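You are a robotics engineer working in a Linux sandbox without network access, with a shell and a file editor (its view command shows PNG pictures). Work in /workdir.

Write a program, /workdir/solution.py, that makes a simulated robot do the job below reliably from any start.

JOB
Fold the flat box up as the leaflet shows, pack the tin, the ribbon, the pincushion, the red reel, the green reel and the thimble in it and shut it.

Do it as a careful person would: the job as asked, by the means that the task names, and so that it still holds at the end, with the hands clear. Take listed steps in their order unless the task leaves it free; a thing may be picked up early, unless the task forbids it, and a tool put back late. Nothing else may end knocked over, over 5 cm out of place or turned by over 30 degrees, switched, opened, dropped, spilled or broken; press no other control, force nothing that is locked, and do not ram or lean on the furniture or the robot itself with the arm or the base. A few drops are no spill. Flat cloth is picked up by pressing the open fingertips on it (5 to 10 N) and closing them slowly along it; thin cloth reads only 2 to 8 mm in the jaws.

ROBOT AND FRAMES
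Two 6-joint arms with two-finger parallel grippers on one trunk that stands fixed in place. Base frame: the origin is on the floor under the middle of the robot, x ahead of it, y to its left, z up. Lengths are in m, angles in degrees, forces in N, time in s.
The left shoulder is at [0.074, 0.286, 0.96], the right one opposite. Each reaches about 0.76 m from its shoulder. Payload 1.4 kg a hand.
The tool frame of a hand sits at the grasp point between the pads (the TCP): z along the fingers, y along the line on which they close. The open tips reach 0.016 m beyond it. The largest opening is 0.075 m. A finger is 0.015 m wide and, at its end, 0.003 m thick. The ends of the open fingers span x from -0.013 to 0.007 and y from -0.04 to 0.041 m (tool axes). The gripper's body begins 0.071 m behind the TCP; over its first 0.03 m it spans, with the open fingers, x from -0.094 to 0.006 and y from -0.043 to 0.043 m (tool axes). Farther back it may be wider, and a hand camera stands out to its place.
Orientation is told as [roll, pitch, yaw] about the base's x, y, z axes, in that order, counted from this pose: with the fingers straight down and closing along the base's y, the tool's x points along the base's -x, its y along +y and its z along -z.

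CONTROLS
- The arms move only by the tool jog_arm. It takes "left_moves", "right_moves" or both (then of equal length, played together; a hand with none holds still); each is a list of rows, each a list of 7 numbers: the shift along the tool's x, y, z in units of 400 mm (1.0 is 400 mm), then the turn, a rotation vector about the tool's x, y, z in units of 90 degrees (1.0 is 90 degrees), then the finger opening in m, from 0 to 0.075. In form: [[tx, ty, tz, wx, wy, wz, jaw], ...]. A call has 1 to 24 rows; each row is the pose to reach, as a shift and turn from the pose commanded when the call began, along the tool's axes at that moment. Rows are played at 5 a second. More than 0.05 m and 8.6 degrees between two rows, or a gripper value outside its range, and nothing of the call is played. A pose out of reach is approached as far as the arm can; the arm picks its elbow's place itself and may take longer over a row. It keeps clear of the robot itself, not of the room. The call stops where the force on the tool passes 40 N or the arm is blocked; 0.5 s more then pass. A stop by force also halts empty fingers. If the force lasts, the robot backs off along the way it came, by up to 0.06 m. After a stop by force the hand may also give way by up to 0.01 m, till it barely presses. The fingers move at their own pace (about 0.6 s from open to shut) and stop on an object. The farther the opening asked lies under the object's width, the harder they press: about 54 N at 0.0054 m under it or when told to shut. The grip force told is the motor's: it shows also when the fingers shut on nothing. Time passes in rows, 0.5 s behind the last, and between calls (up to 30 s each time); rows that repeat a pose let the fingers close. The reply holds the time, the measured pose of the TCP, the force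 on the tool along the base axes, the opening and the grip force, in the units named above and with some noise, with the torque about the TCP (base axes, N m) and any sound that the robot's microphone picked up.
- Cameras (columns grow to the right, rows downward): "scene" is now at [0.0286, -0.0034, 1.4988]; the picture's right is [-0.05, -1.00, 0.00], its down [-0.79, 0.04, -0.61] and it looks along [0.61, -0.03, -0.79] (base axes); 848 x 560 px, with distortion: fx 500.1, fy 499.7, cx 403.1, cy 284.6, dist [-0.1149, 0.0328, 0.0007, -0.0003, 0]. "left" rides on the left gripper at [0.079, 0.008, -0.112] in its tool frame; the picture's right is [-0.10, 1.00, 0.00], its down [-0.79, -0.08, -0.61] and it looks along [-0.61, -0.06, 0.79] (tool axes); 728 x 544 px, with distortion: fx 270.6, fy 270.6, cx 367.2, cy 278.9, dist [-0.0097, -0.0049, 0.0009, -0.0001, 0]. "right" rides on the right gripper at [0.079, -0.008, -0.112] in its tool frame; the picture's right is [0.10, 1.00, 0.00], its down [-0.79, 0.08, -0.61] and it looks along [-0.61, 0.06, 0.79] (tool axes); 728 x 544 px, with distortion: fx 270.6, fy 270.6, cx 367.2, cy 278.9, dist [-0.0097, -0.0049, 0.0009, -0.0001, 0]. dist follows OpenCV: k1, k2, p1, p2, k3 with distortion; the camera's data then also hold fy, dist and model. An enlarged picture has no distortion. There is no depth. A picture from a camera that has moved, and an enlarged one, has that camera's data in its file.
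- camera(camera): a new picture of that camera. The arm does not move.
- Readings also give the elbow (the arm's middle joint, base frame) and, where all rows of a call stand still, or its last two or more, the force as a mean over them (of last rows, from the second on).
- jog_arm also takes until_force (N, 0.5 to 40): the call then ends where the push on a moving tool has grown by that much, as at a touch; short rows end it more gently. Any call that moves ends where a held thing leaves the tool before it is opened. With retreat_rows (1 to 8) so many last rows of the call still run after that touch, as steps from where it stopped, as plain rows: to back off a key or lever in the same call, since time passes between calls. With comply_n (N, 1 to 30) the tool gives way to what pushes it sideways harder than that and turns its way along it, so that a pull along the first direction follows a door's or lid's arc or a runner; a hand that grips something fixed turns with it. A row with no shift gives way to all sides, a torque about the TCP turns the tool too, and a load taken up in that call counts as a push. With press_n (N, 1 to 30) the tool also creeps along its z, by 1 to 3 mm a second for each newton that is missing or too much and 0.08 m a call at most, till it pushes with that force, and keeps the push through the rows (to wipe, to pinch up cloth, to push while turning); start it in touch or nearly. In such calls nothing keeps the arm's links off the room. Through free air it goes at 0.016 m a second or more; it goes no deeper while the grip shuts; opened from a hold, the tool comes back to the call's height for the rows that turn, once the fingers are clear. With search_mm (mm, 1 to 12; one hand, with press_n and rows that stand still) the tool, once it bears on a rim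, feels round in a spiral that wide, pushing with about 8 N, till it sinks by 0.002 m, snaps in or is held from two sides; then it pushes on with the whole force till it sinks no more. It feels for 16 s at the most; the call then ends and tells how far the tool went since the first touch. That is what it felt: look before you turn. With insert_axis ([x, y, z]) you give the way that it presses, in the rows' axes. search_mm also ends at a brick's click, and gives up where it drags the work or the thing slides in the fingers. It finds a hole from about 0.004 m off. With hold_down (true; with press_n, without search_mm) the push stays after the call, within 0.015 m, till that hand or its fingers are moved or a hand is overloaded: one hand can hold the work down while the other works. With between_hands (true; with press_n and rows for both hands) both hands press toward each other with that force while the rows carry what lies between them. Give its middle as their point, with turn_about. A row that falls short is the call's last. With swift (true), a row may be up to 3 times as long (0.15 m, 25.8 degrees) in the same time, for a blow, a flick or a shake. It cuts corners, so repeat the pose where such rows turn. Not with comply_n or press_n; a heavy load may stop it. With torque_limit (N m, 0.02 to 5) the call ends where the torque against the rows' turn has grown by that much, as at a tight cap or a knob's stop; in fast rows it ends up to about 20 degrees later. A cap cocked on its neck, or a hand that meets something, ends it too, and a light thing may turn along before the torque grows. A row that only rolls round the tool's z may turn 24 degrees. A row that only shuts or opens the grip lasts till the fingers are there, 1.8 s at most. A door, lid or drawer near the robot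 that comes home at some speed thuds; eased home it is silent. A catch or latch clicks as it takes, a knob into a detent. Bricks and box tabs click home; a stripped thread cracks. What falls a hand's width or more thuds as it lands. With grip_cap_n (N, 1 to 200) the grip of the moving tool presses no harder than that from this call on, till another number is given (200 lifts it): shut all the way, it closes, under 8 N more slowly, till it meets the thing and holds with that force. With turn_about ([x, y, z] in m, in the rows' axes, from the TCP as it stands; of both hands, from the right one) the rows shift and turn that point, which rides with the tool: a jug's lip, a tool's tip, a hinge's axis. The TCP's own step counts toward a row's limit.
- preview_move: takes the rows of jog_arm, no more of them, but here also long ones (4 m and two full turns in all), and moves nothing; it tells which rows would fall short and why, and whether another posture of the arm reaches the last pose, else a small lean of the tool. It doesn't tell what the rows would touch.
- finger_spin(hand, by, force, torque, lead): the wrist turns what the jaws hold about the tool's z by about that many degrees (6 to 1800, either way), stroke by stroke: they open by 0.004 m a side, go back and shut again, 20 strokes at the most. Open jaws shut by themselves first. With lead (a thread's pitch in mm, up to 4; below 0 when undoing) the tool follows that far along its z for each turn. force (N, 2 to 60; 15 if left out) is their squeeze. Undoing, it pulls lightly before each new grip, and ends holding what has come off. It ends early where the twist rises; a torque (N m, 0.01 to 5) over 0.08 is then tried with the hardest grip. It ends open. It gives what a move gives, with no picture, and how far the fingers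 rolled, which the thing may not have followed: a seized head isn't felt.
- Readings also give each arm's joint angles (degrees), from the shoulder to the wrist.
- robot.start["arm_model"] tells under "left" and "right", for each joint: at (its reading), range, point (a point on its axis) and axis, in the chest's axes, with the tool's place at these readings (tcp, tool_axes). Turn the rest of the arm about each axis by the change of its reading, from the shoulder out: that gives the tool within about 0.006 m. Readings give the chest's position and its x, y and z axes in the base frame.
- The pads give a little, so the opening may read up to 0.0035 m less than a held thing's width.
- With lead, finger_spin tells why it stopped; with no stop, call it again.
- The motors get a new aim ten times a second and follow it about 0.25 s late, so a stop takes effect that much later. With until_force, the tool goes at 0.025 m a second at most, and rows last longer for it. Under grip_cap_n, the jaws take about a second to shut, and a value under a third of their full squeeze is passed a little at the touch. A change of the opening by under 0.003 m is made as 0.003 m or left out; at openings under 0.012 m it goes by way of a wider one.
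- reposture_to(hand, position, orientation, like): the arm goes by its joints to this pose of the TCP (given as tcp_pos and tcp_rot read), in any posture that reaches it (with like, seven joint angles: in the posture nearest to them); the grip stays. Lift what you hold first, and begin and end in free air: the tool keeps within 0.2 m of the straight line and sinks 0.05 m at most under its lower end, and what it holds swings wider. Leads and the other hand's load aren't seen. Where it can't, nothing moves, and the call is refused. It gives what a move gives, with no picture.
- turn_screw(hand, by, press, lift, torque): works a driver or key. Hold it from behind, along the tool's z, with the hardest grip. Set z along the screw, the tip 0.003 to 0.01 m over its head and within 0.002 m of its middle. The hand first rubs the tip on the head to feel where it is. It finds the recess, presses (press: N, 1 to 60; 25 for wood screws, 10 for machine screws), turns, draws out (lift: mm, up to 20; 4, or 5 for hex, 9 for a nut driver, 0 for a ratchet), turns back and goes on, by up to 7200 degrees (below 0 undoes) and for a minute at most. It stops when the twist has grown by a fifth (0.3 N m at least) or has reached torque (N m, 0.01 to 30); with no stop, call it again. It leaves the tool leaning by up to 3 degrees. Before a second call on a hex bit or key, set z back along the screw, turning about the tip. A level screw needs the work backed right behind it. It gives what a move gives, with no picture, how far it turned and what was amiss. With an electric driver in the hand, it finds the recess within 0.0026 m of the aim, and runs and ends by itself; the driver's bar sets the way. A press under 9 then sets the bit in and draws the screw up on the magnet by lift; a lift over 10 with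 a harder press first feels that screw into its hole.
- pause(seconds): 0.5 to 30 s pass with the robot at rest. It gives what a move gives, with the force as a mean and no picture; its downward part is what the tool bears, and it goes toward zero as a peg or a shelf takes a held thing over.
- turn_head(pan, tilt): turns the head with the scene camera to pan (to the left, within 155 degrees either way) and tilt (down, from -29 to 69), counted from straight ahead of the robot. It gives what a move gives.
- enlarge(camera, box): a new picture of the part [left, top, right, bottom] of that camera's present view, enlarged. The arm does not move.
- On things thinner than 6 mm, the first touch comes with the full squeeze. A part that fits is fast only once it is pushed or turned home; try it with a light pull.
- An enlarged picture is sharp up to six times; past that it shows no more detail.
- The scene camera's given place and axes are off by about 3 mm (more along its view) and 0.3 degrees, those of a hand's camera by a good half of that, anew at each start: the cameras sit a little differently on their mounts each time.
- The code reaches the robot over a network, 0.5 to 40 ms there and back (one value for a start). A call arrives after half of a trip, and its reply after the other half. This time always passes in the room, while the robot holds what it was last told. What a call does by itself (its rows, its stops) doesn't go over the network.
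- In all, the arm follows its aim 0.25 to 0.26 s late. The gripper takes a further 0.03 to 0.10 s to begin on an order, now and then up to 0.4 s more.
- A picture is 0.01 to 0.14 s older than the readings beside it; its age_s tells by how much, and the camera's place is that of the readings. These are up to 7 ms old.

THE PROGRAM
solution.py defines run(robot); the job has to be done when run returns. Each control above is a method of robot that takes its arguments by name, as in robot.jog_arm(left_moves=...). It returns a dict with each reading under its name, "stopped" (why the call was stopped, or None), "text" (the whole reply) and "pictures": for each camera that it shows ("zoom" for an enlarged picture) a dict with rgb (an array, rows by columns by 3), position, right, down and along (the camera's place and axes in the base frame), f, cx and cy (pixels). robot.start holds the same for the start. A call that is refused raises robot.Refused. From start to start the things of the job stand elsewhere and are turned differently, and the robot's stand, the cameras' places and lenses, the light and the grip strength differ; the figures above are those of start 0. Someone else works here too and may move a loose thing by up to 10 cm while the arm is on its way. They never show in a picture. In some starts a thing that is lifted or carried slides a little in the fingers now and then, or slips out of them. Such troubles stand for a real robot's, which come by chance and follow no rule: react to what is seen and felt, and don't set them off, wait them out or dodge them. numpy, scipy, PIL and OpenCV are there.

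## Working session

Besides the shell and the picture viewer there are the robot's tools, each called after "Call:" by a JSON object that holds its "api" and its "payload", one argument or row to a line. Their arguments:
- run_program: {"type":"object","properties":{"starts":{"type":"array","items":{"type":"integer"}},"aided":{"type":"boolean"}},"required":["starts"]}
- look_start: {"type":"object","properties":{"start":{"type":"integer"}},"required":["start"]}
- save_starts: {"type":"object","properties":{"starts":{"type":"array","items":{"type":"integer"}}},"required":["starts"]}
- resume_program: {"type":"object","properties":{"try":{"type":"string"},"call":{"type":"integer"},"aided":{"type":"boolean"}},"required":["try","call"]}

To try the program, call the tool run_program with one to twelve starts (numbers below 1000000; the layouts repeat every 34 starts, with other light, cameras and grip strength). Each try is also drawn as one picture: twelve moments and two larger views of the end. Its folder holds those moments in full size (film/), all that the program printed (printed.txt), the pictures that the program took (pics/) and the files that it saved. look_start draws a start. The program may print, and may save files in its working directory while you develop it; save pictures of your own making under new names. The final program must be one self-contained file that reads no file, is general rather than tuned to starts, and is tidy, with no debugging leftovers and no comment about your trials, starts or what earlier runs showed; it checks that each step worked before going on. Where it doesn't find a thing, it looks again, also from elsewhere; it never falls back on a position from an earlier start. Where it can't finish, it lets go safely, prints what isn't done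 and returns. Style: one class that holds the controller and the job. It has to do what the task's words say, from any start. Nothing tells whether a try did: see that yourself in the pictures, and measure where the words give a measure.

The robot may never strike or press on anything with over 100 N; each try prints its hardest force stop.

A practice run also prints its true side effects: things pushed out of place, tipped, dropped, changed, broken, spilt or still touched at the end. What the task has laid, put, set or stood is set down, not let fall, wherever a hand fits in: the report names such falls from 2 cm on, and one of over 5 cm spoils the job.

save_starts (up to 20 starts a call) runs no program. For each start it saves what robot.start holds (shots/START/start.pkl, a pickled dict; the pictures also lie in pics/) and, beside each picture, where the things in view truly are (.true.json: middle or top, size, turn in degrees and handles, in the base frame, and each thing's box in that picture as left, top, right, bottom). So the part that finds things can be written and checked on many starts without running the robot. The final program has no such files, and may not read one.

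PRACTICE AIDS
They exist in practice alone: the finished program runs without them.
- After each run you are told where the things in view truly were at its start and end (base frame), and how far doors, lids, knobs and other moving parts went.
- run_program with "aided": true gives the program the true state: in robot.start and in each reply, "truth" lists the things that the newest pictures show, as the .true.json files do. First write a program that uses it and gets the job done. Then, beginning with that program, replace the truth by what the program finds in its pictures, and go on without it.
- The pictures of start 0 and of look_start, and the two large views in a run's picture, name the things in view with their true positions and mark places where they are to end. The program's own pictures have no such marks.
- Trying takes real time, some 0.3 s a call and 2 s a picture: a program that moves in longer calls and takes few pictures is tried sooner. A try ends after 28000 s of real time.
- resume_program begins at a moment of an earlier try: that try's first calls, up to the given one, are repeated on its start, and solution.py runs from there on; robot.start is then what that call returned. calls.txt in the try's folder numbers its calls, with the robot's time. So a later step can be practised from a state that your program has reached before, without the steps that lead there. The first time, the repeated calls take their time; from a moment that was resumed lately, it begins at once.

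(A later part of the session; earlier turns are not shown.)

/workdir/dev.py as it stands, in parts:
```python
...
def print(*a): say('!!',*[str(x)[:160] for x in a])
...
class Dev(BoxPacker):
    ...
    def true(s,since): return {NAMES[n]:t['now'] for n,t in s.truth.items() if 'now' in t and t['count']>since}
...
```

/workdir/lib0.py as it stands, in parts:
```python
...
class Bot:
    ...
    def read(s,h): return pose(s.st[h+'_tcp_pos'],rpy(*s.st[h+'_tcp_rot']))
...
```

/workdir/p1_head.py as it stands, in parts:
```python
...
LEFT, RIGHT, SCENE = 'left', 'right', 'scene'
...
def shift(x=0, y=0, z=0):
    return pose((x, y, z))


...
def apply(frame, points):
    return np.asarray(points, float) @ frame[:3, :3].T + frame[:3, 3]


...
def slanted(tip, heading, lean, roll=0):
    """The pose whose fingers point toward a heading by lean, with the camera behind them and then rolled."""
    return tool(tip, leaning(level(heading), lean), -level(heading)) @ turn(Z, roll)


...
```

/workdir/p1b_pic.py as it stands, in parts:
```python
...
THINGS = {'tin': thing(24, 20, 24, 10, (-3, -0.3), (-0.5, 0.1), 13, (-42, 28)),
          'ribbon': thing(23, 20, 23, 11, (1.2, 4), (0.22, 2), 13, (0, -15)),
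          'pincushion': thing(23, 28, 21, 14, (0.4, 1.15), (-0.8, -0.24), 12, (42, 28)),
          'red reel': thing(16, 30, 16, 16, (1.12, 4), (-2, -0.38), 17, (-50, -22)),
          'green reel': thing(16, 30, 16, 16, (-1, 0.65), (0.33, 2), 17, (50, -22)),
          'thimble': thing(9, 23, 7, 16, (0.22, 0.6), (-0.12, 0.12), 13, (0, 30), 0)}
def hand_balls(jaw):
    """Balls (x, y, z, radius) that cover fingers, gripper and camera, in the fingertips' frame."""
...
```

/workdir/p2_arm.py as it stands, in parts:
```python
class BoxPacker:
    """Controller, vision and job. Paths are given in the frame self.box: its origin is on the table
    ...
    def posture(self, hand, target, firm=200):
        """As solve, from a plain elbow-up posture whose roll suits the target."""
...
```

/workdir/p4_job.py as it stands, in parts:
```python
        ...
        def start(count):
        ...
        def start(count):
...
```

Call:
{"api": "run_program", "payload": {
  "starts": [204,207,209,211,213,216,218,220,222,225,228,231],
  "aided": true
}}

```text
start 204: the program ran to its end; ended at 1307 s after 1298 calls; force stops 0; side effects: none; picture: runs/085_start204/film.png
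truly, at the start (base frame, m): flat box middle [0.498, 0.106, 0.741], turned 1.0 degrees; tin middle [0.68, -0.237, 0.75], turned -122.0 degrees; flat box inside top [0.498, 0.108, 0.743], turned 1.0 degrees; ribbon middle [0.442, -0.177, 0.75], turned -116.0 degrees; pincushion middle [0.463, -0.255, 0.754], turned -79.0 degrees; red reel middle [0.591, -0.191, 0.755], turned -8.0 degrees; green reel middle [0.787, -0.256, 0.755], turned 93.0 degrees; thimble middle [0.59, -0.258, 0.751], turned 76.0 degrees; flat box left front ear middle [0.386, 0.012, 0.741], turned to -0.0 degrees (shut 90.0, open 0.0); flat box left side middle [0.385, 0.105, 0.741], turned to -0.0 degrees (shut 90.0, open 0.0); flat box left back ear middle [0.384, 0.197, 0.741], turned to 0.0 degrees (shut 90.0, open 0.0); flat box front wall middle [0.499, 0.013, 0.741], turned to -0.0 degrees (shut 90.0, open 0.0); flat box wall top middle [0.5, -0.017, 0.741], turned to -0.0 degrees (shut 90.0, open 0.0); flat box inner wall middle [0.5, -0.046, 0.741], turned to -0.0 degrees (shut 90.0, open 0.0); flat box back wall middle [0.497, 0.2, 0.741], turned to -0.0 degrees (shut 90.0, open 0.0); flat box left lid wing middle [0.394, 0.289, 0.741], turned to 0.0 degrees (shut 90.0, open 0.0)
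truly, at the end (base frame, m): flat box middle [0.437, 0.057, 0.741], turned -1.0 degrees; tin middle [0.397, 0.087, 0.753], turned -37.0 degrees; flat box inside top [0.437, 0.059, 0.743], turned -1.0 degrees; ribbon middle [0.439, 0.037, 0.753], turned -25.0 degrees; pincushion middle [0.473, 0.082, 0.757], turned 1.0 degrees; red reel middle [0.388, 0.039, 0.758], turned 69.0 degrees; green reel middle [0.814, -0.203, 0.755], turned 90.0 degrees; thimble middle [0.59, -0.258, 0.751], turned 76.0 degrees; flat box lid flap middle [0.44, 0.241, 0.884], turned to 69.9 degrees (shut 90.0, open 0.0); taped thread box middle [0.16, 0.796, 0.954], turned 2.0 degrees; flat box left lid wing middle [0.359, 0.196, 0.837], turned to 95.7 degrees (shut 90.0, open 0.0); flat box lid middle [0.439, 0.206, 0.821], turned to 0.3 degrees (shut 90.0, open 0.0); taped thread box middle [0.025, 0.796, 0.917], turned 4.0 degrees; flat box right lid wing middle [0.518, 0.194, 0.837], turned to 98.5 degrees (shut 90.0, open 0.0); flat box back wall middle [0.438, 0.143, 0.76], turned to 43.8 degrees (shut 90.0, open 0.0); flat box left back ear middle [0.38, 0.121, 0.769], turned to 90.7 degrees (shut 90.0, open 0.0)
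truly, parts that move: flat box left front ear turns from 90 (shut) to 0 (open) degrees: -0 at the start, -27.9 to 155.8 on the way, 89.6 at the end; flat box left side turns from 90 (shut) to 0 (open) degrees: -0 at the start, -0 to 146.8 on the way, 88.9 at the end; flat box left back ear turns from 90 (shut) to 0 (open) degrees: 0 at the start, -27.9 to 157.9 on the way, 90.7 at the end; flat box front wall turns from 90 (shut) to 0 (open) degrees: -0 at the start, -4.3 to 90.5 on the way, 89.5 at the end; flat box wall top turns from 90 (shut) to 0 (open) degrees: -0 at the start, -0.1 to 97.5 on the way, 85.3 at the end; flat box inner wall turns from 90 (shut) to 0 (open) degrees: -0 at the start, -0 to 107.1 on the way, 93.9 at the end; flat box back wall turns from 90 (shut) to 0 (open) degrees: -0 at the start, -0.8 to 90.5 on the way, 43.8 at the end; flat box left lid wing turns from 90 (shut) to 0 (open) degrees: 0 at the start, 0 to 162.2 on the way, 95.7 at the end
pack FAILED packing the green reel fs2 gr1 gr2 gr3 gr4 gr5 gr6 | 6 troubles, 1298 calls 1861 s

start 207: the program ran to its end; ended at 1506 s after 1417 calls; force stops 0; side effects: none; picture: runs/085_start207/film.png
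truly, at the start (base frame, m): flat box middle [0.461, 0.24, 0.741], turned 45.0 degrees; tin middle [0.564, -0.054, 0.75], turned -175.0 degrees; flat box inside top [0.46, 0.241, 0.743], turned 45.0 degrees; ribbon middle [0.683, -0.071, 0.75], turned -20.0 degrees; pincushion middle [0.395, -0.073, 0.754], turned -77.0 degrees; red reel middle [0.31, -0.071, 0.755], turned -98.0 degrees; green reel middle [0.322, 0.054, 0.755], turned 121.0 degrees; thimble middle [0.486, -0.078, 0.751], turned -69.0 degrees; flat box left side middle [0.381, 0.16, 0.741], turned to -0.0 degrees (shut 90.0, open 0.0); flat box left back ear middle [0.316, 0.226, 0.741], turned to 0.0 degrees (shut 90.0, open 0.0); flat box left front ear middle [0.446, 0.095, 0.741], turned to -0.0 degrees (shut 90.0, open 0.0); flat box back wall middle [0.396, 0.306, 0.741], turned to -0.0 degrees (shut 90.0, open 0.0); flat box left lid wing middle [0.259, 0.299, 0.741], turned to 0.0 degrees (shut 90.0, open 0.0); flat box front wall middle [0.527, 0.174, 0.741], turned to -0.0 degrees (shut 90.0, open 0.0); flat box wall top middle [0.548, 0.153, 0.741], turned to -0.0 degrees (shut 90.0, open 0.0); flat box lid middle [0.334, 0.369, 0.741], turned to -0.0 degrees (shut 90.0, open 0.0)
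truly, at the end (base frame, m): flat box middle [0.385, 0.096, 0.741], turned -2.0 degrees; flat box inside top [0.385, 0.097, 0.743], turned -2.0 degrees; flat box back wall middle [0.388, 0.163, 0.768], turned to 87.8 degrees (shut 90.0, open 0.0); flat box left lid wing middle [0.305, 0.104, 0.772], turned to 96.5 degrees (shut 90.0, open 0.0); flat box lid middle [0.385, 0.103, 0.791], turned to 95.2 degrees (shut 90.0, open 0.0); flat box left side middle [0.299, 0.099, 0.768], turned to 89.8 degrees (shut 90.0, open 0.0)
truly, parts that move: flat box left side turns from 90 (shut) to 0 (open) degrees: -0 at the start, -0 to 147.2 on the way, 89.8 at the end; flat box left back ear turns from 90 (shut) to 0 (open) degrees: 0 at the start, -29.4 to 158.3 on the way, 89.6 at the end; flat box left front ear turns from 90 (shut) to 0 (open) degrees: -0 at the start, -29.5 to 155.7 on the way, 89.6 at the end; flat box back wall turns from 90 (shut) to 0 (open) degrees: -0 at the start, -0.7 to 90.6 on the way, 87.8 at the end; flat box left lid wing turns from 90 (shut) to 0 (open) degrees: 0 at the start, 0 to 163.8 on the way, 96.5 at the end; flat box front wall turns from 90 (shut) to 0 (open) degrees: -0 at the start, -4.4 to 90.6 on the way, 89.5 at the end; flat box wall top turns from 90 (shut) to 0 (open) degrees: -0 at the start, -0.1 to 98 on the way, 87 at the end; flat box lid turns from 90 (shut) to 0 (open) degrees: -0 at the start, -1 to 95.3 on the way, 95.2 at the end
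end done rib1 | 0 troubles, 1417 calls 2180 s

start 209: the program ran to its end; ended at 1531 s after 1504 calls; force stops 0; side effects: none; picture: runs/085_start209/film.png
truly, at the start (base frame, m): flat box middle [0.407, 0.174, 0.741], turned -27.0 degrees; tin middle [0.518, -0.027, 0.75], turned 178.0 degrees; flat box inside top [0.408, 0.176, 0.743], turned -27.0 degrees; ribbon middle [0.457, -0.161, 0.75], turned -120.0 degrees; pincushion middle [0.581, -0.177, 0.754], turned -148.0 degrees; red reel middle [0.406, -0.065, 0.755], turned -112.0 degrees; green reel middle [0.248, -0.098, 0.755], turned 84.0 degrees; thimble middle [0.252, -0.012, 0.751], turned 19.0 degrees; flat box left front ear middle [0.264, 0.144, 0.741], turned to -0.0 degrees (shut 90.0, open 0.0); flat box wall top middle [0.35, 0.065, 0.741], turned to -0.0 degrees (shut 90.0, open 0.0); flat box inner wall middle [0.337, 0.039, 0.741], turned to -0.0 degrees (shut 90.0, open 0.0); flat box front wall middle [0.364, 0.091, 0.741], turned to -0.0 degrees (shut 90.0, open 0.0); flat box left side middle [0.307, 0.226, 0.741], turned to -0.0 degrees (shut 90.0, open 0.0); flat box right front ear middle [0.465, 0.04, 0.741], turned to -0.0 degrees (shut 90.0, open 0.0); flat box left back ear middle [0.349, 0.308, 0.741], turned to 0.0 degrees (shut 90.0, open 0.0); flat box back wall middle [0.45, 0.257, 0.741], turned to -0.0 degrees (shut 90.0, open 0.0)
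truly, at the end (base frame, m): flat box middle [0.392, 0.096, 0.741], turned 0.0 degrees; flat box inside top [0.392, 0.098, 0.743], turned 0.0 degrees; flat box back wall middle [0.391, 0.164, 0.768], turned to 87.8 degrees (shut 90.0, open 0.0); flat box left lid wing middle [0.312, 0.101, 0.771], turned to 94.8 degrees (shut 90.0, open 0.0); flat box lid middle [0.392, 0.103, 0.791], turned to 95.2 degrees (shut 90.0, open 0.0); flat box left side middle [0.305, 0.095, 0.768], turned to 89.8 degrees (shut 90.0, open 0.0)
truly, parts that move: flat box left front ear turns from 90 (shut) to 0 (open) degrees: -0 at the start, -28.9 to 155.7 on the way, 89.6 at the end; flat box wall top turns from 90 (shut) to 0 (open) degrees: -0 at the start, -0.1 to 97.8 on the way, 85.7 at the end; flat box inner wall turns from 90 (shut) to 0 (open) degrees: -0 at the start, -0 to 107.6 on the way, 93.5 at the end; flat box front wall turns from 90 (shut) to 0 (open) degrees: -0 at the start, -3.9 to 90.5 on the way, 89.5 at the end; flat box left side turns from 90 (shut) to 0 (open) degrees: -0 at the start, -0 to 147.1 on the way, 89.8 at the end; flat box right front ear turns from 90 (shut) to 0 (open) degrees: -0 at the start, -20.1 to 158 on the way, 89.6 at the end; flat box left back ear turns from 90 (shut) to 0 (open) degrees: 0 at the start, -28.8 to 157.8 on the way, 89.6 at the end; flat box back wall turns from 90 (shut) to 0 (open) degrees: -0 at the start, -0.8 to 90.5 on the way, 87.8 at the end
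end done mr1 tin1 tin2 | 2 troubles, 1504 calls 2193 s

start 211: the program ran to its end; ended at 1632 s after 1593 calls; force stops 0; side effects: none; picture: runs/085_start211/film.png
truly, at the start (base frame, m): flat box middle [0.314, 0.131, 0.741], turned -22.0 degrees; tin middle [0.335, -0.104, 0.75], turned -23.0 degrees; flat box inside top [0.315, 0.132, 0.743], turned -22.0 degrees; ribbon middle [0.5, 0.076, 0.75], turned 69.0 degrees; pincushion middle [0.638, -0.16, 0.754], turned -111.0 degrees; red reel middle [0.424, -0.147, 0.755], turned 27.0 degrees; green reel middle [0.557, -0.013, 0.755], turned 91.0 degrees; thimble middle [0.514, -0.105, 0.751], turned -39.0 degrees; flat box front wall middle [0.279, 0.044, 0.741], turned to -0.0 degrees (shut 90.0, open 0.0); flat box wall top middle [0.268, 0.016, 0.741], turned to -0.0 degrees (shut 90.0, open 0.0); flat box right side middle [0.419, 0.088, 0.741], turned to -0.0 degrees (shut 90.0, open 0.0); flat box right front ear middle [0.384, 0.002, 0.741], turned to -0.0 degrees (shut 90.0, open 0.0); flat box inner wall middle [0.256, -0.011, 0.741], turned to -0.0 degrees (shut 90.0, open 0.0); flat box back wall middle [0.349, 0.217, 0.741], turned to -0.0 degrees (shut 90.0, open 0.0); flat box left side middle [0.209, 0.173, 0.741], turned to -0.0 degrees (shut 90.0, open 0.0); flat box left front ear middle [0.174, 0.087, 0.741], turned to -0.0 degrees (shut 90.0, open 0.0)
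truly, at the end (base frame, m): flat box middle [0.396, 0.098, 0.741], turned -3.0 degrees; flat box inside top [0.396, 0.099, 0.743], turned -3.0 degrees; flat box back wall middle [0.399, 0.165, 0.768], turned to 87.8 degrees (shut 90.0, open 0.0); flat box left lid wing middle [0.317, 0.106, 0.772], turned to 96.3 degrees (shut 90.0, open 0.0); flat box left side middle [0.31, 0.102, 0.768], turned to 89.8 degrees (shut 90.0, open 0.0); flat box lid middle [0.397, 0.105, 0.791], turned to 95.2 degrees (shut 90.0, open 0.0)
truly, parts that move: flat box front wall turns from 90 (shut) to 0 (open) degrees: -0 at the start, -3.6 to 90.5 on the way, 89.5 at the end; flat box wall top turns from 90 (shut) to 0 (open) degrees: -0 at the start, -0.1 to 96.3 on the way, 85.8 at the end; flat box right side turns from 90 (shut) to 0 (open) degrees: -0 at the start, -0 to 144.1 on the way, 89.8 at the end; flat box right front ear turns from 90 (shut) to 0 (open) degrees: -0 at the start, -8.2 to 155.6 on the way, 89.6 at the end; flat box inner wall turns from 90 (shut) to 0 (open) degrees: -0 at the start, -0 to 110.3 on the way, 93.4 at the end; flat box back wall turns from 90 (shut) to 0 (open) degrees: -0 at the start, -0.7 to 90.5 on the way, 87.8 at the end; flat box left side turns from 90 (shut) to 0 (open) degrees: -0 at the start, -0 to 147.8 on the way, 89.8 at the end; flat box left front ear turns from 90 (shut) to 0 (open) degrees: -0 at the start, -31.7 to 155.4 on the way, 89.6 at the end
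end done mr1 fw1 pin1 pin2 | 2 troubles, 1593 calls 2329 s

start 213: the program ran to its end; ended at 1454 s after 1425 calls; force stops 0; side effects: none; picture: runs/085_start213/film.png
truly, at the start (base frame, m): flat box middle [0.342, 0.133, 0.741], turned 21.0 degrees; tin middle [0.543, -0.23, 0.75], turned -86.0 degrees; flat box inside top [0.341, 0.135, 0.743], turned 21.0 degrees; ribbon middle [0.507, -0.068, 0.75], turned 173.0 degrees; pincushion middle [0.353, -0.158, 0.754], turned 123.0 degrees; red reel middle [0.425, -0.153, 0.755], turned 173.0 degrees; green reel middle [0.459, -0.259, 0.755], turned 66.0 degrees; thimble middle [0.282, -0.1, 0.751], turned -170.0 degrees; flat box left front ear middle [0.27, 0.006, 0.741], turned to -0.0 degrees (shut 90.0, open 0.0); flat box left side middle [0.236, 0.093, 0.741], turned to -0.0 degrees (shut 90.0, open 0.0); flat box front wall middle [0.375, 0.046, 0.741], turned to -0.0 degrees (shut 90.0, open 0.0); flat box wall top middle [0.386, 0.018, 0.741], turned to -0.0 degrees (shut 90.0, open 0.0); flat box inner wall middle [0.397, -0.009, 0.741], turned to -0.0 degrees (shut 90.0, open 0.0); flat box left back ear middle [0.203, 0.179, 0.741], turned to 0.0 degrees (shut 90.0, open 0.0); flat box back wall middle [0.309, 0.22, 0.741], turned to -0.0 degrees (shut 90.0, open 0.0); flat box right front ear middle [0.481, 0.087, 0.741], turned to -0.0 degrees (shut 90.0, open 0.0)
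truly, at the end (base frame, m): flat box middle [0.387, 0.109, 0.741], turned -2.0 degrees; flat box inside top [0.387, 0.11, 0.743], turned -2.0 degrees; flat box back wall middle [0.39, 0.176, 0.768], turned to 87.8 degrees (shut 90.0, open 0.0); flat box left lid wing middle [0.308, 0.116, 0.771], turned to 95.4 degrees (shut 90.0, open 0.0); flat box left side middle [0.301, 0.112, 0.768], turned to 89.8 degrees (shut 90.0, open 0.0); flat box lid middle [0.388, 0.116, 0.791], turned to 95.2 degrees (shut 90.0, open 0.0)
truly, parts that move: flat box left front ear turns from 90 (shut) to 0 (open) degrees: -0 at the start, -28.4 to 156 on the way, 89.6 at the end; flat box left side turns from 90 (shut) to 0 (open) degrees: -0 at the start, -0 to 147.1 on the way, 89.8 at the end; flat box front wall turns from 90 (shut) to 0 (open) degrees: -0 at the start, -6 to 90.6 on the way, 89.5 at the end; flat box wall top turns from 90 (shut) to 0 (open) degrees: -0 at the start, -0.1 to 98.5 on the way, 86.8 at the end; flat box inner wall turns from 90 (shut) to 0 (open) degrees: -0 at the start, -0 to 107.9 on the way, 92.5 at the end; flat box left back ear turns from 90 (shut) to 0 (open) degrees: 0 at the start, -28.4 to 158 on the way, 89.6 at the end; flat box back wall turns from 90 (shut) to 0 (open) degrees: -0 at the start, -0.7 to 90.5 on the way, 87.8 at the end; flat box right front ear turns from 90 (shut) to 0 (open) degrees: -0 at the start, -14.1 to 157.7 on the way, 89.6 at the end
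end done box2 | 0 troubles, 1425 calls 2087 s

start 216: the program ran to its end; ended at 1474 s after 1430 calls; force stops 0; side effects: none; picture: runs/085_start216/film.png
truly, at the start (base frame, m): flat box middle [0.418, 0.2, 0.741], turned 18.0 degrees; tin middle [0.547, -0.009, 0.75], turned 39.0 degrees; flat box inside top [0.417, 0.202, 0.743], turned 18.0 degrees; ribbon middle [0.373, -0.129, 0.75], turned 44.0 degrees; pincushion middle [0.4, -0.041, 0.754], turned 79.0 degrees; red reel middle [0.666, -0.07, 0.755], turned 89.0 degrees; green reel middle [0.491, -0.17, 0.755], turned -48.0 degrees; thimble middle [0.268, -0.048, 0.751], turned -135.0 degrees; flat box left side middle [0.31, 0.165, 0.741], turned to -0.0 degrees (shut 90.0, open 0.0); flat box left back ear middle [0.281, 0.253, 0.741], turned to 0.0 degrees (shut 90.0, open 0.0); flat box left front ear middle [0.339, 0.077, 0.741], turned to -0.0 degrees (shut 90.0, open 0.0); flat box back wall middle [0.389, 0.289, 0.741], turned to -0.0 degrees (shut 90.0, open 0.0); flat box front wall middle [0.447, 0.112, 0.741], turned to -0.0 degrees (shut 90.0, open 0.0); flat box inner wall middle [0.465, 0.055, 0.741], turned to -0.0 degrees (shut 90.0, open 0.0); flat box wall top middle [0.456, 0.083, 0.741], turned to -0.0 degrees (shut 90.0, open 0.0); flat box left lid wing middle [0.263, 0.343, 0.741], turned to 0.0 degrees (shut 90.0, open 0.0)
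truly, at the end (base frame, m): flat box middle [0.392, 0.095, 0.741], turned -1.0 degrees; flat box inside top [0.392, 0.096, 0.743], turned -1.0 degrees; flat box back wall middle [0.393, 0.162, 0.768], turned to 87.8 degrees (shut 90.0, open 0.0); flat box left lid wing middle [0.313, 0.101, 0.772], turned to 98.2 degrees (shut 90.0, open 0.0); flat box lid middle [0.392, 0.102, 0.791], turned to 95.1 degrees (shut 90.0, open 0.0); flat box left side middle [0.306, 0.096, 0.768], turned to 89.8 degrees (shut 90.0, open 0.0)
truly, parts that move: flat box left side turns from 90 (shut) to 0 (open) degrees: -0 at the start, -0 to 149.2 on the way, 89.8 at the end; flat box left back ear turns from 90 (shut) to 0 (open) degrees: 0 at the start, -38.2 to 158.3 on the way, 89.6 at the end; flat box left front ear turns from 90 (shut) to 0 (open) degrees: -0 at the start, -38.3 to 155.8 on the way, 89.6 at the end; flat box back wall turns from 90 (shut) to 0 (open) degrees: -0 at the start, -0.7 to 90.5 on the way, 87.8 at the end; flat box front wall turns from 90 (shut) to 0 (open) degrees: -0 at the start, -4.2 to 90.5 on the way, 89.5 at the end; flat box inner wall turns from 90 (shut) to 0 (open) degrees: -0 at the start, -0 to 107.4 on the way, 90.8 at the end; flat box wall top turns from 90 (shut) to 0 (open) degrees: -0 at the start, -0 to 97.4 on the way, 88.4 at the end; flat box left lid wing turns from 90 (shut) to 0 (open) degrees: 0 at the start, 0 to 167.3 on the way, 98.2 at the end
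end done mr1 rr1 ?top | 0 troubles, 1430 calls 2104 s

start 218: the program ran to its end; ended at 1405 s after 1360 calls; force stops 0; side effects: none; picture: runs/085_start218/film.png
truly, at the start (base frame, m): flat box middle [0.336, 0.217, 0.741], turned 138.0 degrees; tin middle [0.291, -0.182, 0.75], turned -69.0 degrees; flat box inside top [0.335, 0.216, 0.743], turned 138.0 degrees; ribbon middle [0.645, -0.188, 0.75], turned -109.0 degrees; pincushion middle [0.545, -0.108, 0.754], turned -165.0 degrees; red reel middle [0.417, -0.08, 0.755], turned -58.0 degrees; green reel middle [0.419, -0.15, 0.755], turned -132.0 degrees; thimble middle [0.515, -0.219, 0.751], turned -107.0 degrees; flat box lid middle [0.214, 0.083, 0.741], turned to -0.0 degrees (shut 90.0, open 0.0); flat box left lid wing middle [0.287, 0.012, 0.741], turned to 0.0 degrees (shut 90.0, open 0.0); flat box back wall middle [0.273, 0.148, 0.741], turned to -0.0 degrees (shut 90.0, open 0.0); flat box left back ear middle [0.358, 0.073, 0.741], turned to 0.0 degrees (shut 90.0, open 0.0); flat box lid flap middle [0.158, 0.021, 0.741], turned to 0.0 degrees (shut 90.0, open 0.0); flat box right lid wing middle [0.137, 0.149, 0.741], turned to 0.0 degrees (shut 90.0, open 0.0); flat box left side middle [0.42, 0.141, 0.741], turned to -0.0 degrees (shut 90.0, open 0.0); flat box right back ear middle [0.19, 0.225, 0.741], turned to 0.0 degrees (shut 90.0, open 0.0)
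truly, at the end (base frame, m): flat box middle [0.393, 0.102, 0.741], turned -2.0 degrees; flat box inside top [0.393, 0.104, 0.743], turned -2.0 degrees; flat box back wall middle [0.395, 0.17, 0.768], turned to 87.8 degrees (shut 90.0, open 0.0); flat box left lid wing middle [0.314, 0.11, 0.772], turned to 96.8 degrees (shut 90.0, open 0.0); flat box left side middle [0.306, 0.105, 0.768], turned to 89.8 degrees (shut 90.0, open 0.0); flat box lid middle [0.393, 0.109, 0.791], turned to 95.2 degrees (shut 90.0, open 0.0)
truly, parts that move: flat box lid turns from 90 (shut) to 0 (open) degrees: -0 at the start, -0.7 to 95.3 on the way, 95.2 at the end; flat box left lid wing turns from 90 (shut) to 0 (open) degrees: 0 at the start, 0 to 164.7 on the way, 96.8 at the end; flat box back wall turns from 90 (shut) to 0 (open) degrees: -0 at the start, -0.7 to 90.5 on the way, 87.8 at the end; flat box left back ear turns from 90 (shut) to 0 (open) degrees: 0 at the start, -28.6 to 158.6 on the way, 89.7 at the end; flat box lid flap turns from 90 (shut) to 0 (open) degrees: 0 at the start, 0 to 120.1 on the way, 84.5 at the end; flat box right lid wing turns from 90 (shut) to 0 (open) degrees: 0 at the start, 0 to 172 on the way, 100.7 at the end; flat box left side turns from 90 (shut) to 0 (open) degrees: -0 at the start, -0 to 147.2 on the way, 89.8 at the end; flat box right back ear turns from 90 (shut) to 0 (open) degrees: 0 at the start, -23.4 to 159 on the way, 89.7 at the end
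end done box2 box3 | 1 troubles, 1360 calls 2094 s

start 220: the program ran to its end; ended at 1609 s after 1581 calls; force stops 0; side effects: none; picture: runs/085_start220/film.png
truly, at the start (base frame, m): flat box middle [0.52, 0.267, 0.741], turned 23.0 degrees; tin middle [0.32, 0.039, 0.75], turned -87.0 degrees; flat box inside top [0.519, 0.269, 0.743], turned 23.0 degrees; ribbon middle [0.524, 0.001, 0.75], turned -76.0 degrees; pincushion middle [0.665, 0.013, 0.754], turned 123.0 degrees; red reel middle [0.627, -0.067, 0.755], turned 120.0 degrees; green reel middle [0.39, -0.037, 0.755], turned 41.0 degrees; thimble middle [0.466, 0.028, 0.751], turned 118.0 degrees; flat box left side middle [0.416, 0.224, 0.741], turned to -0.0 degrees (shut 90.0, open 0.0); flat box left back ear middle [0.38, 0.309, 0.741], turned to 0.0 degrees (shut 90.0, open 0.0); flat box left front ear middle [0.452, 0.138, 0.741], turned to -0.0 degrees (shut 90.0, open 0.0); flat box left lid wing middle [0.355, 0.398, 0.741], turned to 0.0 degrees (shut 90.0, open 0.0); flat box back wall middle [0.484, 0.353, 0.741], turned to -0.0 degrees (shut 90.0, open 0.0); flat box front wall middle [0.556, 0.181, 0.741], turned to -0.0 degrees (shut 90.0, open 0.0); flat box wall top middle [0.568, 0.154, 0.741], turned to -0.0 degrees (shut 90.0, open 0.0); flat box lid middle [0.45, 0.435, 0.741], turned to -0.0 degrees (shut 90.0, open 0.0)
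truly, at the end (base frame, m): flat box middle [0.388, 0.104, 0.741], turned 0.0 degrees; flat box inside top [0.388, 0.106, 0.743], turned 0.0 degrees; flat box back wall middle [0.388, 0.172, 0.768], turned to 87.8 degrees (shut 90.0, open 0.0); flat box left lid wing middle [0.308, 0.109, 0.772], turned to 96.9 degrees (shut 90.0, open 0.0); flat box lid middle [0.388, 0.111, 0.792], turned to 94.7 degrees (shut 90.0, open 0.0); flat box left side middle [0.301, 0.104, 0.768], turned to 89.7 degrees (shut 90.0, open 0.0)
truly, parts that move: flat box left side turns from 90 (shut) to 0 (open) degrees: -0 at the start, -0 to 147.7 on the way, 89.7 at the end; flat box left back ear turns from 90 (shut) to 0 (open) degrees: 0 at the start, -31.4 to 158.3 on the way, 89.6 at the end; flat box left front ear turns from 90 (shut) to 0 (open) degrees: -0 at the start, -31.4 to 155.8 on the way, 89.6 at the end; flat box left lid wing turns from 90 (shut) to 0 (open) degrees: 0 at the start, 0 to 168.1 on the way, 96.9 at the end; flat box back wall turns from 90 (shut) to 0 (open) degrees: -0 at the start, -0.8 to 90.5 on the way, 87.8 at the end; flat box front wall turns from 90 (shut) to 0 (open) degrees: -0 at the start, -8.4 to 90.5 on the way, 89.5 at the end; flat box wall top turns from 90 (shut) to 0 (open) degrees: -0 at the start, -0.1 to 97.7 on the way, 86.6 at the end; flat box lid turns from 90 (shut) to 0 (open) degrees: -0 at the start, -1.4 to 94.8 on the way, 94.7 at the end
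end done mr1 mr2 mr3 box2 fs2 pin1 | 0 troubles, 1581 calls 2291 s

start 222: the program ran to its end; ended at 1442 s after 1375 calls; force stops 0; side effects: none; picture: runs/085_start222/film.png
truly, at the start (base frame, m): flat box middle [0.461, 0.174, 0.741], turned 27.0 degrees; tin middle [0.486, -0.19, 0.75], turned -147.0 degrees; flat box inside top [0.461, 0.176, 0.743], turned 27.0 degrees; ribbon middle [0.571, -0.22, 0.75], turned -178.0 degrees; pincushion middle [0.312, -0.168, 0.754], turned -159.0 degrees; red reel middle [0.518, -0.07, 0.755], turned -16.0 degrees; green reel middle [0.627, -0.143, 0.755], turned -85.0 degrees; thimble middle [0.359, -0.227, 0.751], turned -61.0 degrees; flat box left side middle [0.36, 0.124, 0.741], turned to -0.0 degrees (shut 90.0, open 0.0); flat box left front ear middle [0.402, 0.041, 0.741], turned to -0.0 degrees (shut 90.0, open 0.0); flat box left back ear middle [0.319, 0.207, 0.741], turned to 0.0 degrees (shut 90.0, open 0.0); flat box front wall middle [0.503, 0.091, 0.741], turned to -0.0 degrees (shut 90.0, open 0.0); flat box wall top middle [0.516, 0.064, 0.741], turned to -0.0 degrees (shut 90.0, open 0.0); flat box inner wall middle [0.529, 0.038, 0.741], turned to -0.0 degrees (shut 90.0, open 0.0); flat box back wall middle [0.42, 0.258, 0.741], turned to -0.0 degrees (shut 90.0, open 0.0); flat box left lid wing middle [0.288, 0.294, 0.741], turned to 0.0 degrees (shut 90.0, open 0.0)
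truly, at the end (base frame, m): flat box middle [0.391, 0.104, 0.741], turned 0.0 degrees; flat box inside top [0.391, 0.106, 0.743], turned 0.0 degrees; flat box back wall middle [0.391, 0.172, 0.768], turned to 87.7 degrees (shut 90.0, open 0.0); flat box left lid wing middle [0.31, 0.108, 0.774], turned to 94.4 degrees (shut 90.0, open 0.0); flat box lid middle [0.391, 0.111, 0.793], turned to 93.4 degrees (shut 90.0, open 0.0); flat box left side middle [0.304, 0.104, 0.768], turned to 89.5 degrees (shut 90.0, open 0.0)
truly, parts that move: flat box left side turns from 90 (shut) to 0 (open) degrees: -0 at the start, -0 to 147.7 on the way, 89.5 at the end; flat box left front ear turns from 90 (shut) to 0 (open) degrees: -0 at the start, -31.8 to 155.3 on the way, 89.6 at the end; flat box left back ear turns from 90 (shut) to 0 (open) degrees: 0 at the start, -31.8 to 157.8 on the way, 89.6 at the end; flat box front wall turns from 90 (shut) to 0 (open) degrees: -0 at the start, -3.7 to 90.6 on the way, 89.5 at the end; flat box wall top turns from 90 (shut) to 0 (open) degrees: -0 at the start, -0.1 to 96.1 on the way, 84.3 at the end; flat box inner wall turns from 90 (shut) to 0 (open) degrees: -0 at the start, -0 to 108.2 on the way, 94.9 at the end; flat box back wall turns from 90 (shut) to 0 (open) degrees: -0 at the start, -0.8 to 90.5 on the way, 87.7 at the end; flat box left lid wing turns from 90 (shut) to 0 (open) degrees: 0 at the start, 0 to 160.7 on the way, 94.4 at the end
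end done rr1 | 1 troubles, 1375 calls 2044 s

start 225: the program ran to its end; ended at 1599 s after 1589 calls; force stops 0; side effects: none; picture: runs/085_start225/film.png
truly, at the start (base frame, m): flat box middle [0.437, 0.275, 0.741], turned 4.0 degrees; tin middle [0.414, -0.013, 0.75], turned 137.0 degrees; flat box inside top [0.437, 0.277, 0.743], turned 4.0 degrees; ribbon middle [0.614, -0.056, 0.75], turned -146.0 degrees; pincushion middle [0.479, -0.099, 0.754], turned 18.0 degrees; red reel middle [0.511, 0.022, 0.755], turned -118.0 degrees; green reel middle [0.663, 0.162, 0.755], turned 76.0 degrees; thimble middle [0.576, -0.144, 0.751], turned -99.0 degrees; flat box left front ear middle [0.33, 0.176, 0.741], turned to -0.0 degrees (shut 90.0, open 0.0); flat box left side middle [0.324, 0.268, 0.741], turned to -0.0 degrees (shut 90.0, open 0.0); flat box wall top middle [0.445, 0.152, 0.741], turned to -0.0 degrees (shut 90.0, open 0.0); flat box front wall middle [0.443, 0.182, 0.741], turned to -0.0 degrees (shut 90.0, open 0.0); flat box inner wall middle [0.447, 0.123, 0.741], turned to -0.0 degrees (shut 90.0, open 0.0); flat box left back ear middle [0.319, 0.36, 0.741], turned to 0.0 degrees (shut 90.0, open 0.0); flat box back wall middle [0.431, 0.368, 0.741], turned to -0.0 degrees (shut 90.0, open 0.0); flat box right front ear middle [0.556, 0.19, 0.741], turned to -0.0 degrees (shut 90.0, open 0.0)
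truly, at the end (base frame, m): flat box middle [0.39, 0.097, 0.741], turned 0.0 degrees; flat box inside top [0.39, 0.099, 0.743], turned 0.0 degrees; flat box back wall middle [0.39, 0.165, 0.768], turned to 87.8 degrees (shut 90.0, open 0.0); flat box left lid wing middle [0.311, 0.103, 0.772], turned to 97.7 degrees (shut 90.0, open 0.0); flat box lid middle [0.39, 0.104, 0.791], turned to 95.1 degrees (shut 90.0, open 0.0); flat box left side middle [0.303, 0.098, 0.768], turned to 89.8 degrees (shut 90.0, open 0.0)
truly, parts that move: flat box left front ear turns from 90 (shut) to 0 (open) degrees: -0 at the start, -27.9 to 155.9 on the way, 89.6 at the end; flat box left side turns from 90 (shut) to 0 (open) degrees: -0 at the start, -0 to 146.8 on the way, 89.8 at the end; flat box wall top turns from 90 (shut) to 0 (open) degrees: -0 at the start, -0.1 to 97.2 on the way, 84.5 at the end; flat box front wall turns from 90 (shut) to 0 (open) degrees: -0 at the start, -3.8 to 90.5 on the way, 89.5 at the end; flat box inner wall turns from 90 (shut) to 0 (open) degrees: -0 at the start, -0 to 108.6 on the way, 94.7 at the end; flat box left back ear turns from 90 (shut) to 0 (open) degrees: 0 at the start, -27.9 to 158.7 on the way, 89.6 at the end; flat box back wall turns from 90 (shut) to 0 (open) degrees: -0 at the start, -1.6 to 90.5 on the way, 87.8 at the end; flat box right front ear turns from 90 (shut) to 0 (open) degrees: -0 at the start, -11.2 to 154.2 on the way, 89.6 at the end
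end done mr1 mr2 rib1 | 1 troubles, 1589 calls 2214 s

start 228: the program ran to its end; ended at 1618 s after 1567 calls; force stops 0; side effects: none; picture: runs/085_start228/film.png
truly, at the start (base frame, m): flat box middle [0.332, 0.194, 0.741], turned -17.0 degrees; tin middle [0.518, 0.054, 0.75], turned 157.0 degrees; flat box inside top [0.332, 0.196, 0.743], turned -17.0 degrees; ribbon middle [0.289, -0.038, 0.75], turned 177.0 degrees; pincushion middle [0.391, -0.162, 0.754], turned 172.0 degrees; red reel middle [0.499, -0.133, 0.755], turned 166.0 degrees; green reel middle [0.372, -0.039, 0.755], turned -81.0 degrees; thimble middle [0.233, -0.104, 0.751], turned 57.0 degrees; flat box front wall middle [0.304, 0.105, 0.741], turned to -0.0 degrees (shut 90.0, open 0.0); flat box wall top middle [0.295, 0.077, 0.741], turned to -0.0 degrees (shut 90.0, open 0.0); flat box inner wall middle [0.286, 0.048, 0.741], turned to -0.0 degrees (shut 90.0, open 0.0); flat box right front ear middle [0.412, 0.072, 0.741], turned to -0.0 degrees (shut 90.0, open 0.0); flat box left front ear middle [0.196, 0.139, 0.741], turned to -0.0 degrees (shut 90.0, open 0.0); flat box right side middle [0.44, 0.16, 0.741], turned to -0.0 degrees (shut 90.0, open 0.0); flat box left side middle [0.224, 0.228, 0.741], turned to -0.0 degrees (shut 90.0, open 0.0); flat box back wall middle [0.359, 0.283, 0.741], turned to -0.0 degrees (shut 90.0, open 0.0)
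truly, at the end (base frame, m): flat box middle [0.397, 0.096, 0.741], turned -2.0 degrees; flat box inside top [0.397, 0.098, 0.743], turned -2.0 degrees; flat box back wall middle [0.399, 0.164, 0.768], turned to 87.8 degrees (shut 90.0, open 0.0); flat box left lid wing middle [0.317, 0.104, 0.771], turned to 94.6 degrees (shut 90.0, open 0.0); flat box left side middle [0.311, 0.099, 0.768], turned to 89.8 degrees (shut 90.0, open 0.0); flat box lid middle [0.397, 0.103, 0.791], turned to 95.2 degrees (shut 90.0, open 0.0)
truly, parts that move: flat box front wall turns from 90 (shut) to 0 (open) degrees: -0 at the start, -5.4 to 90.5 on the way, 89.5 at the end; flat box wall top turns from 90 (shut) to 0 (open) degrees: -0 at the start, -0.1 to 97.3 on the way, 86.9 at the end; flat box inner wall turns from 90 (shut) to 0 (open) degrees: -0 at the start, -0 to 107.5 on the way, 92.3 at the end; flat box right front ear turns from 90 (shut) to 0 (open) degrees: -0 at the start, -7.2 to 151.1 on the way, 89.6 at the end; flat box left front ear turns from 90 (shut) to 0 (open) degrees: -0 at the start, -35.4 to 155.3 on the way, 89.6 at the end; flat box right side turns from 90 (shut) to 0 (open) degrees: -0 at the start, -0 to 143.8 on the way, 89.8 at the end; flat box left side turns from 90 (shut) to 0 (open) degrees: -0 at the start, -0 to 148.7 on the way, 89.8 at the end; flat box back wall turns from 90 (shut) to 0 (open) degrees: -0 at the start, -0.8 to 90.5 on the way, 87.8 at the end
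end done mr1 mr2 thi1 | 0 troubles, 1567 calls 2275 s

start 231: the program ran to its end; ended at 1561 s after 1556 calls; force stops 0; side effects: none; picture: runs/085_start231/film.png
truly, at the start (base frame, m): flat box middle [0.455, 0.317, 0.741], turned -7.0 degrees; tin middle [0.475, -0.061, 0.75], turned 164.0 degrees; flat box inside top [0.456, 0.319, 0.743], turned -7.0 degrees; ribbon middle [0.386, 0.057, 0.75], turned -94.0 degrees; pincushion middle [0.585, -0.032, 0.754], turned 169.0 degrees; red reel middle [0.464, 0.044, 0.755], turned 147.0 degrees; green reel middle [0.546, 0.105, 0.755], turned -149.0 degrees; thimble middle [0.307, 0.077, 0.751], turned 34.0 degrees; flat box left front ear middle [0.332, 0.239, 0.741], turned to -0.0 degrees (shut 90.0, open 0.0); flat box left side middle [0.343, 0.33, 0.741], turned to -0.0 degrees (shut 90.0, open 0.0); flat box front wall middle [0.444, 0.225, 0.741], turned to -0.0 degrees (shut 90.0, open 0.0); flat box left back ear middle [0.354, 0.422, 0.741], turned to 0.0 degrees (shut 90.0, open 0.0); flat box wall top middle [0.441, 0.195, 0.741], turned to -0.0 degrees (shut 90.0, open 0.0); flat box inner wall middle [0.438, 0.166, 0.741], turned to -0.0 degrees (shut 90.0, open 0.0); flat box back wall middle [0.466, 0.41, 0.741], turned to -0.0 degrees (shut 90.0, open 0.0); flat box left lid wing middle [0.376, 0.512, 0.741], turned to 0.0 degrees (shut 90.0, open 0.0)
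truly, at the end (base frame, m): flat box middle [0.395, 0.105, 0.741], turned -1.0 degrees; flat box inside top [0.395, 0.107, 0.743], turned -1.0 degrees; flat box back wall middle [0.396, 0.173, 0.768], turned to 87.8 degrees (shut 90.0, open 0.0); flat box left lid wing middle [0.315, 0.111, 0.772], turned to 96.1 degrees (shut 90.0, open 0.0); flat box left side middle [0.309, 0.106, 0.768], turned to 89.7 degrees (shut 90.0, open 0.0); flat box lid middle [0.395, 0.112, 0.792], turned to 94.8 degrees (shut 90.0, open 0.0)
truly, parts that move: flat box left front ear turns from 90 (shut) to 0 (open) degrees: -0 at the start, -28.2 to 154.9 on the way, 89.6 at the end; flat box left side turns from 90 (shut) to 0 (open) degrees: -0 at the start, -0 to 147 on the way, 89.7 at the end; flat box front wall turns from 90 (shut) to 0 (open) degrees: -0 at the start, -5.1 to 90.6 on the way, 89.5 at the end; flat box left back ear turns from 90 (shut) to 0 (open) degrees: 0 at the start, -28.2 to 157.9 on the way, 89.7 at the end; flat box wall top turns from 90 (shut) to 0 (open) degrees: -0 at the start, -0.3 to 98 on the way, 86.5 at the end; flat box inner wall turns from 90 (shut) to 0 (open) degrees: -0 at the start, -0.5 to 107.9 on the way, 93.1 at the end; flat box back wall turns from 90 (shut) to 0 (open) degrees: -0 at the start, -0.8 to 90.6 on the way, 87.8 at the end; flat box left lid wing turns from 90 (shut) to 0 (open) degrees: 0 at the start, 0 to 163.8 on the way, 96.1 at the end
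end done mr1 mr2 mr3 | 0 troubles, 1556 calls 2209 s
```

```bash
cd /workdir && mkdir -p bak/r85 && cp p*.py bak/r85/ && grep -n "packing the green" -m1 runs/085_start204/dev.txt && sed -n '/packing the green reel 0/,$p' runs/085_start204/dev.txt | cut -c1-220; grep -n "things" runs/085_start204/dev.txt | head; grep -h "^!!" runs/085_*/dev.txt
```

```text
170: > packing the green reel 0 1277
 > packing the green reel 0 1277
   way right green reel [ 793. -257.] (58, 0) 0 jaw 62 room 0 head -7
   seen [81.8 64.6]
!! packing the green reel: the green reel has been moved
  1287 S (439,58,-0.8) off(-2,-1,1 y-0.2) c [0]
  1288 things gre[ 5 -1] thi[ 6 -2] in:red[-49 -19  17]
 > packing the green reel 1 1288
!! packing the green reel: the green reel is out of reach
  1289 S (439,58,-0.8) off(-2,-1,1 y-0.2) c [0]
  1290 things gre[ 5 -1] thi[ 6 -2] in:red[-49 -19  17]
 > packing the green reel 2 1290
!! packing the green reel: the green reel is out of reach
  1291 S (439,58,-0.9) off(-2,-1,1 y-0.1) c [0]
  1292 things gre[ 5 -1] thi[ 6 -2] in:red[-49 -19  17]
 > packing the green reel 3 1292
!! packing the green reel: the green reel is out of reach
  1293 S (439,58,-0.8) off(-2,-1,1 y-0.2) c [0]
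  1294 things gre[ 5 -1] thi[ 6 -2] in:red[-49 -19  17]
 > packing the green reel 4 1294
!! packing the green reel: the green reel is out of reach
  1295 S (439,58,-0.8) off(-2,-1,1 y-0.2) c [0]
  1296 things gre[ 5 -1] thi[ 6 -2] in:red[-49 -19  17]
 > packing the green reel 5 1296
!! packing the green reel: the green reel is out of reach
  1297 S (439,58,-0.8) off(-2,-1,1 y-0.2) c [0]
  1298 things gre[ 6 -1] thi[ 6 -2] in:red[-49 -19  17]
 > packing the green reel 6 1298
FAILED packing the green reel
6:  45 things tin[ 4 -2] rib[ 3 -2] pin[ 2 -2] red[ 3 -2] gre[ 4 -3] thi[ 4 -2]
137:  1115 things tin[ 6 -1] rib[ 3 -1] pin[ 3 -1] red[4 0] gre[ 6 -1] thi[ 4 -1]
145:  1157 things rib[ 3 -1] pin[ 3 -1] red[ 4 -1] gre[ 6 -1] thi[ 5 -1] in:tin[-41  29  12]
153:  1201 things pin[ 3 -1] red[ 4 -1] gre[ 6 -1] thi[ 5 -1] in:rib[ -3 -21  12]
161:  1235 things red[ 4 -1] gre[ 6 -1] thi[ 5 -1] in:pin[37 26 16]
169:  1277 things gre[ 6 -1] thi[ 6 -2] in:red[-49 -19  17]
175:  1288 things gre[ 5 -1] thi[ 6 -2] in:red[-49 -19  17]
179:  1290 things gre[ 5 -1] thi[ 6 -2] in:red[-49 -19  17]
183:  1292 things gre[ 5 -1] thi[ 6 -2] in:red[-49 -19  17]
187:  1294 things gre[ 5 -1] thi[ 6 -2] in:red[-49 -19  17]
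!! packing the green reel: the green reel has been moved
!! packing the green reel: the green reel is out of reach
!! packing the green reel: the green reel is out of reach
!! packing the green reel: the green reel is out of reach
!! packing the green reel: the green reel is out of reach
!! packing the green reel: the green reel is out of reach
!! packing the tin: the tin has been moved
!! packing the tin: stopped in row 9 (right hand): the held thing left the tool; the commanded pose is now the measured one
!! folding the front wall: the tabs did not click
!! packing the pincushion: the pincushion has been moved
!! folding the near side: left hand would fall short: row 11, 12, 13 (row 11: joint 6 at its end (1 is at the shoulder); short by 0.013 m and 0.0 degrees; no clear
!! packing the red reel: the red reel has been moved
!! packing the ribbon: right hand would fall short: row 8, 9, 10, 12 (row 8: the arm is stretched; short by 0.005 m and 0.0 degrees; no clear posture reaches the l
```

```bash
cd /workdir && cat > tmp/reach.py <<'E'
import pickle,numpy as np,json,glob
G={};exec(''.join(open(f).read() for f in('p1_head.py','p1b_pic.py','p2_arm.py','p3_see.py','p4_job.py','p5_pack.py')),G);globals().update(G)
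class R: pass
r=R();r.start=pickle.load(open('shots/19/start.pkl','rb'));K=BoxPacker(r)
K.box=shift(390,100,740)
P=K.chain[RIGHT]['points'];print(P.round(),K.chain[RIGHT]['tip'][:3,3])
for z in(757,766,772,785):
  o=[]
  for lean in(45,50,55,58,62,66,70,75):
    d=600
    while K.posture(RIGHT,slanted((P[0,0]+d,P[0,1],z),0,lean))[1]<1:d+=2
    T=slanted((P[0,0]+d,P[0,1],z),0,lean);b=hand_balls(60);c=apply(T,b[:,:3]);low=(c[:,2]-b[:,3]-740)[b[:,2]<-30].min()
    o.append('%d:%d(%d)'%(lean,d,low))
  print(z,*o)
for n in range(34):
    f=f'shots/{n}/pics/000_scene.true.json'
    try: T=json.load(open(f))['things']
    except: continue
    d={t['name']:round(np.hypot(t['centre'][0]*1000-P[0,0],t['centre'][1]*1000-P[0,1])) for t in T if t['name'] in THINGS}
    print(n,max(d.values()),end='; ')
E
python3 tmp/reach.py; grep -h "seen" runs/08[0-5]_*/dev.txt runs/07[0-7]_*/dev.txt | awk '{gsub(/[\[\]]/," ");if(($2*$2+$3*$3)>900)print}' | wc -l
```

```text
[[  60. -300.  919.]
 [  78. -291.  960.]
 [ 105. -279. 1222.]
 [ 330. -172. 1261.]
 [ 366. -155. 1187.]
 [ 330. -171. 1152.]] [ 288.38222547 -169.39709461 1008.48999604]
757 45:690(27) 50:708(13) 55:724(0) 58:732(-8) 62:742(-20) 66:750(-31) 70:758(-42) 75:764(-56)
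766 45:690(36) 50:708(22) 55:724(8) 58:732(0) 62:742(-11) 66:752(-22) 70:758(-33) 75:766(-47)
772 45:690(42) 50:708(28) 55:724(14) 58:732(6) 62:742(-5) 66:752(-16) 70:760(-27) 75:766(-41)
785 45:690(55) 50:708(41) 55:724(27) 58:732(19) 62:744(7) 66:752(-3) 70:760(-14) 75:768(-28)
0 729; 1 608; 2 714; 3 664; 4 587; 5 536; 6 636; 7 595; 8 524; 9 504; 10 636; 11 592; 12 648; 13 670; 14 596; 15 698; 16 681; 17 637; 18 589; 19 674; 20 633; 21 760; 22 681; 23 576; 24 579; 25 658; 26 692; 27 632; 28 555; 29 702; 21
```

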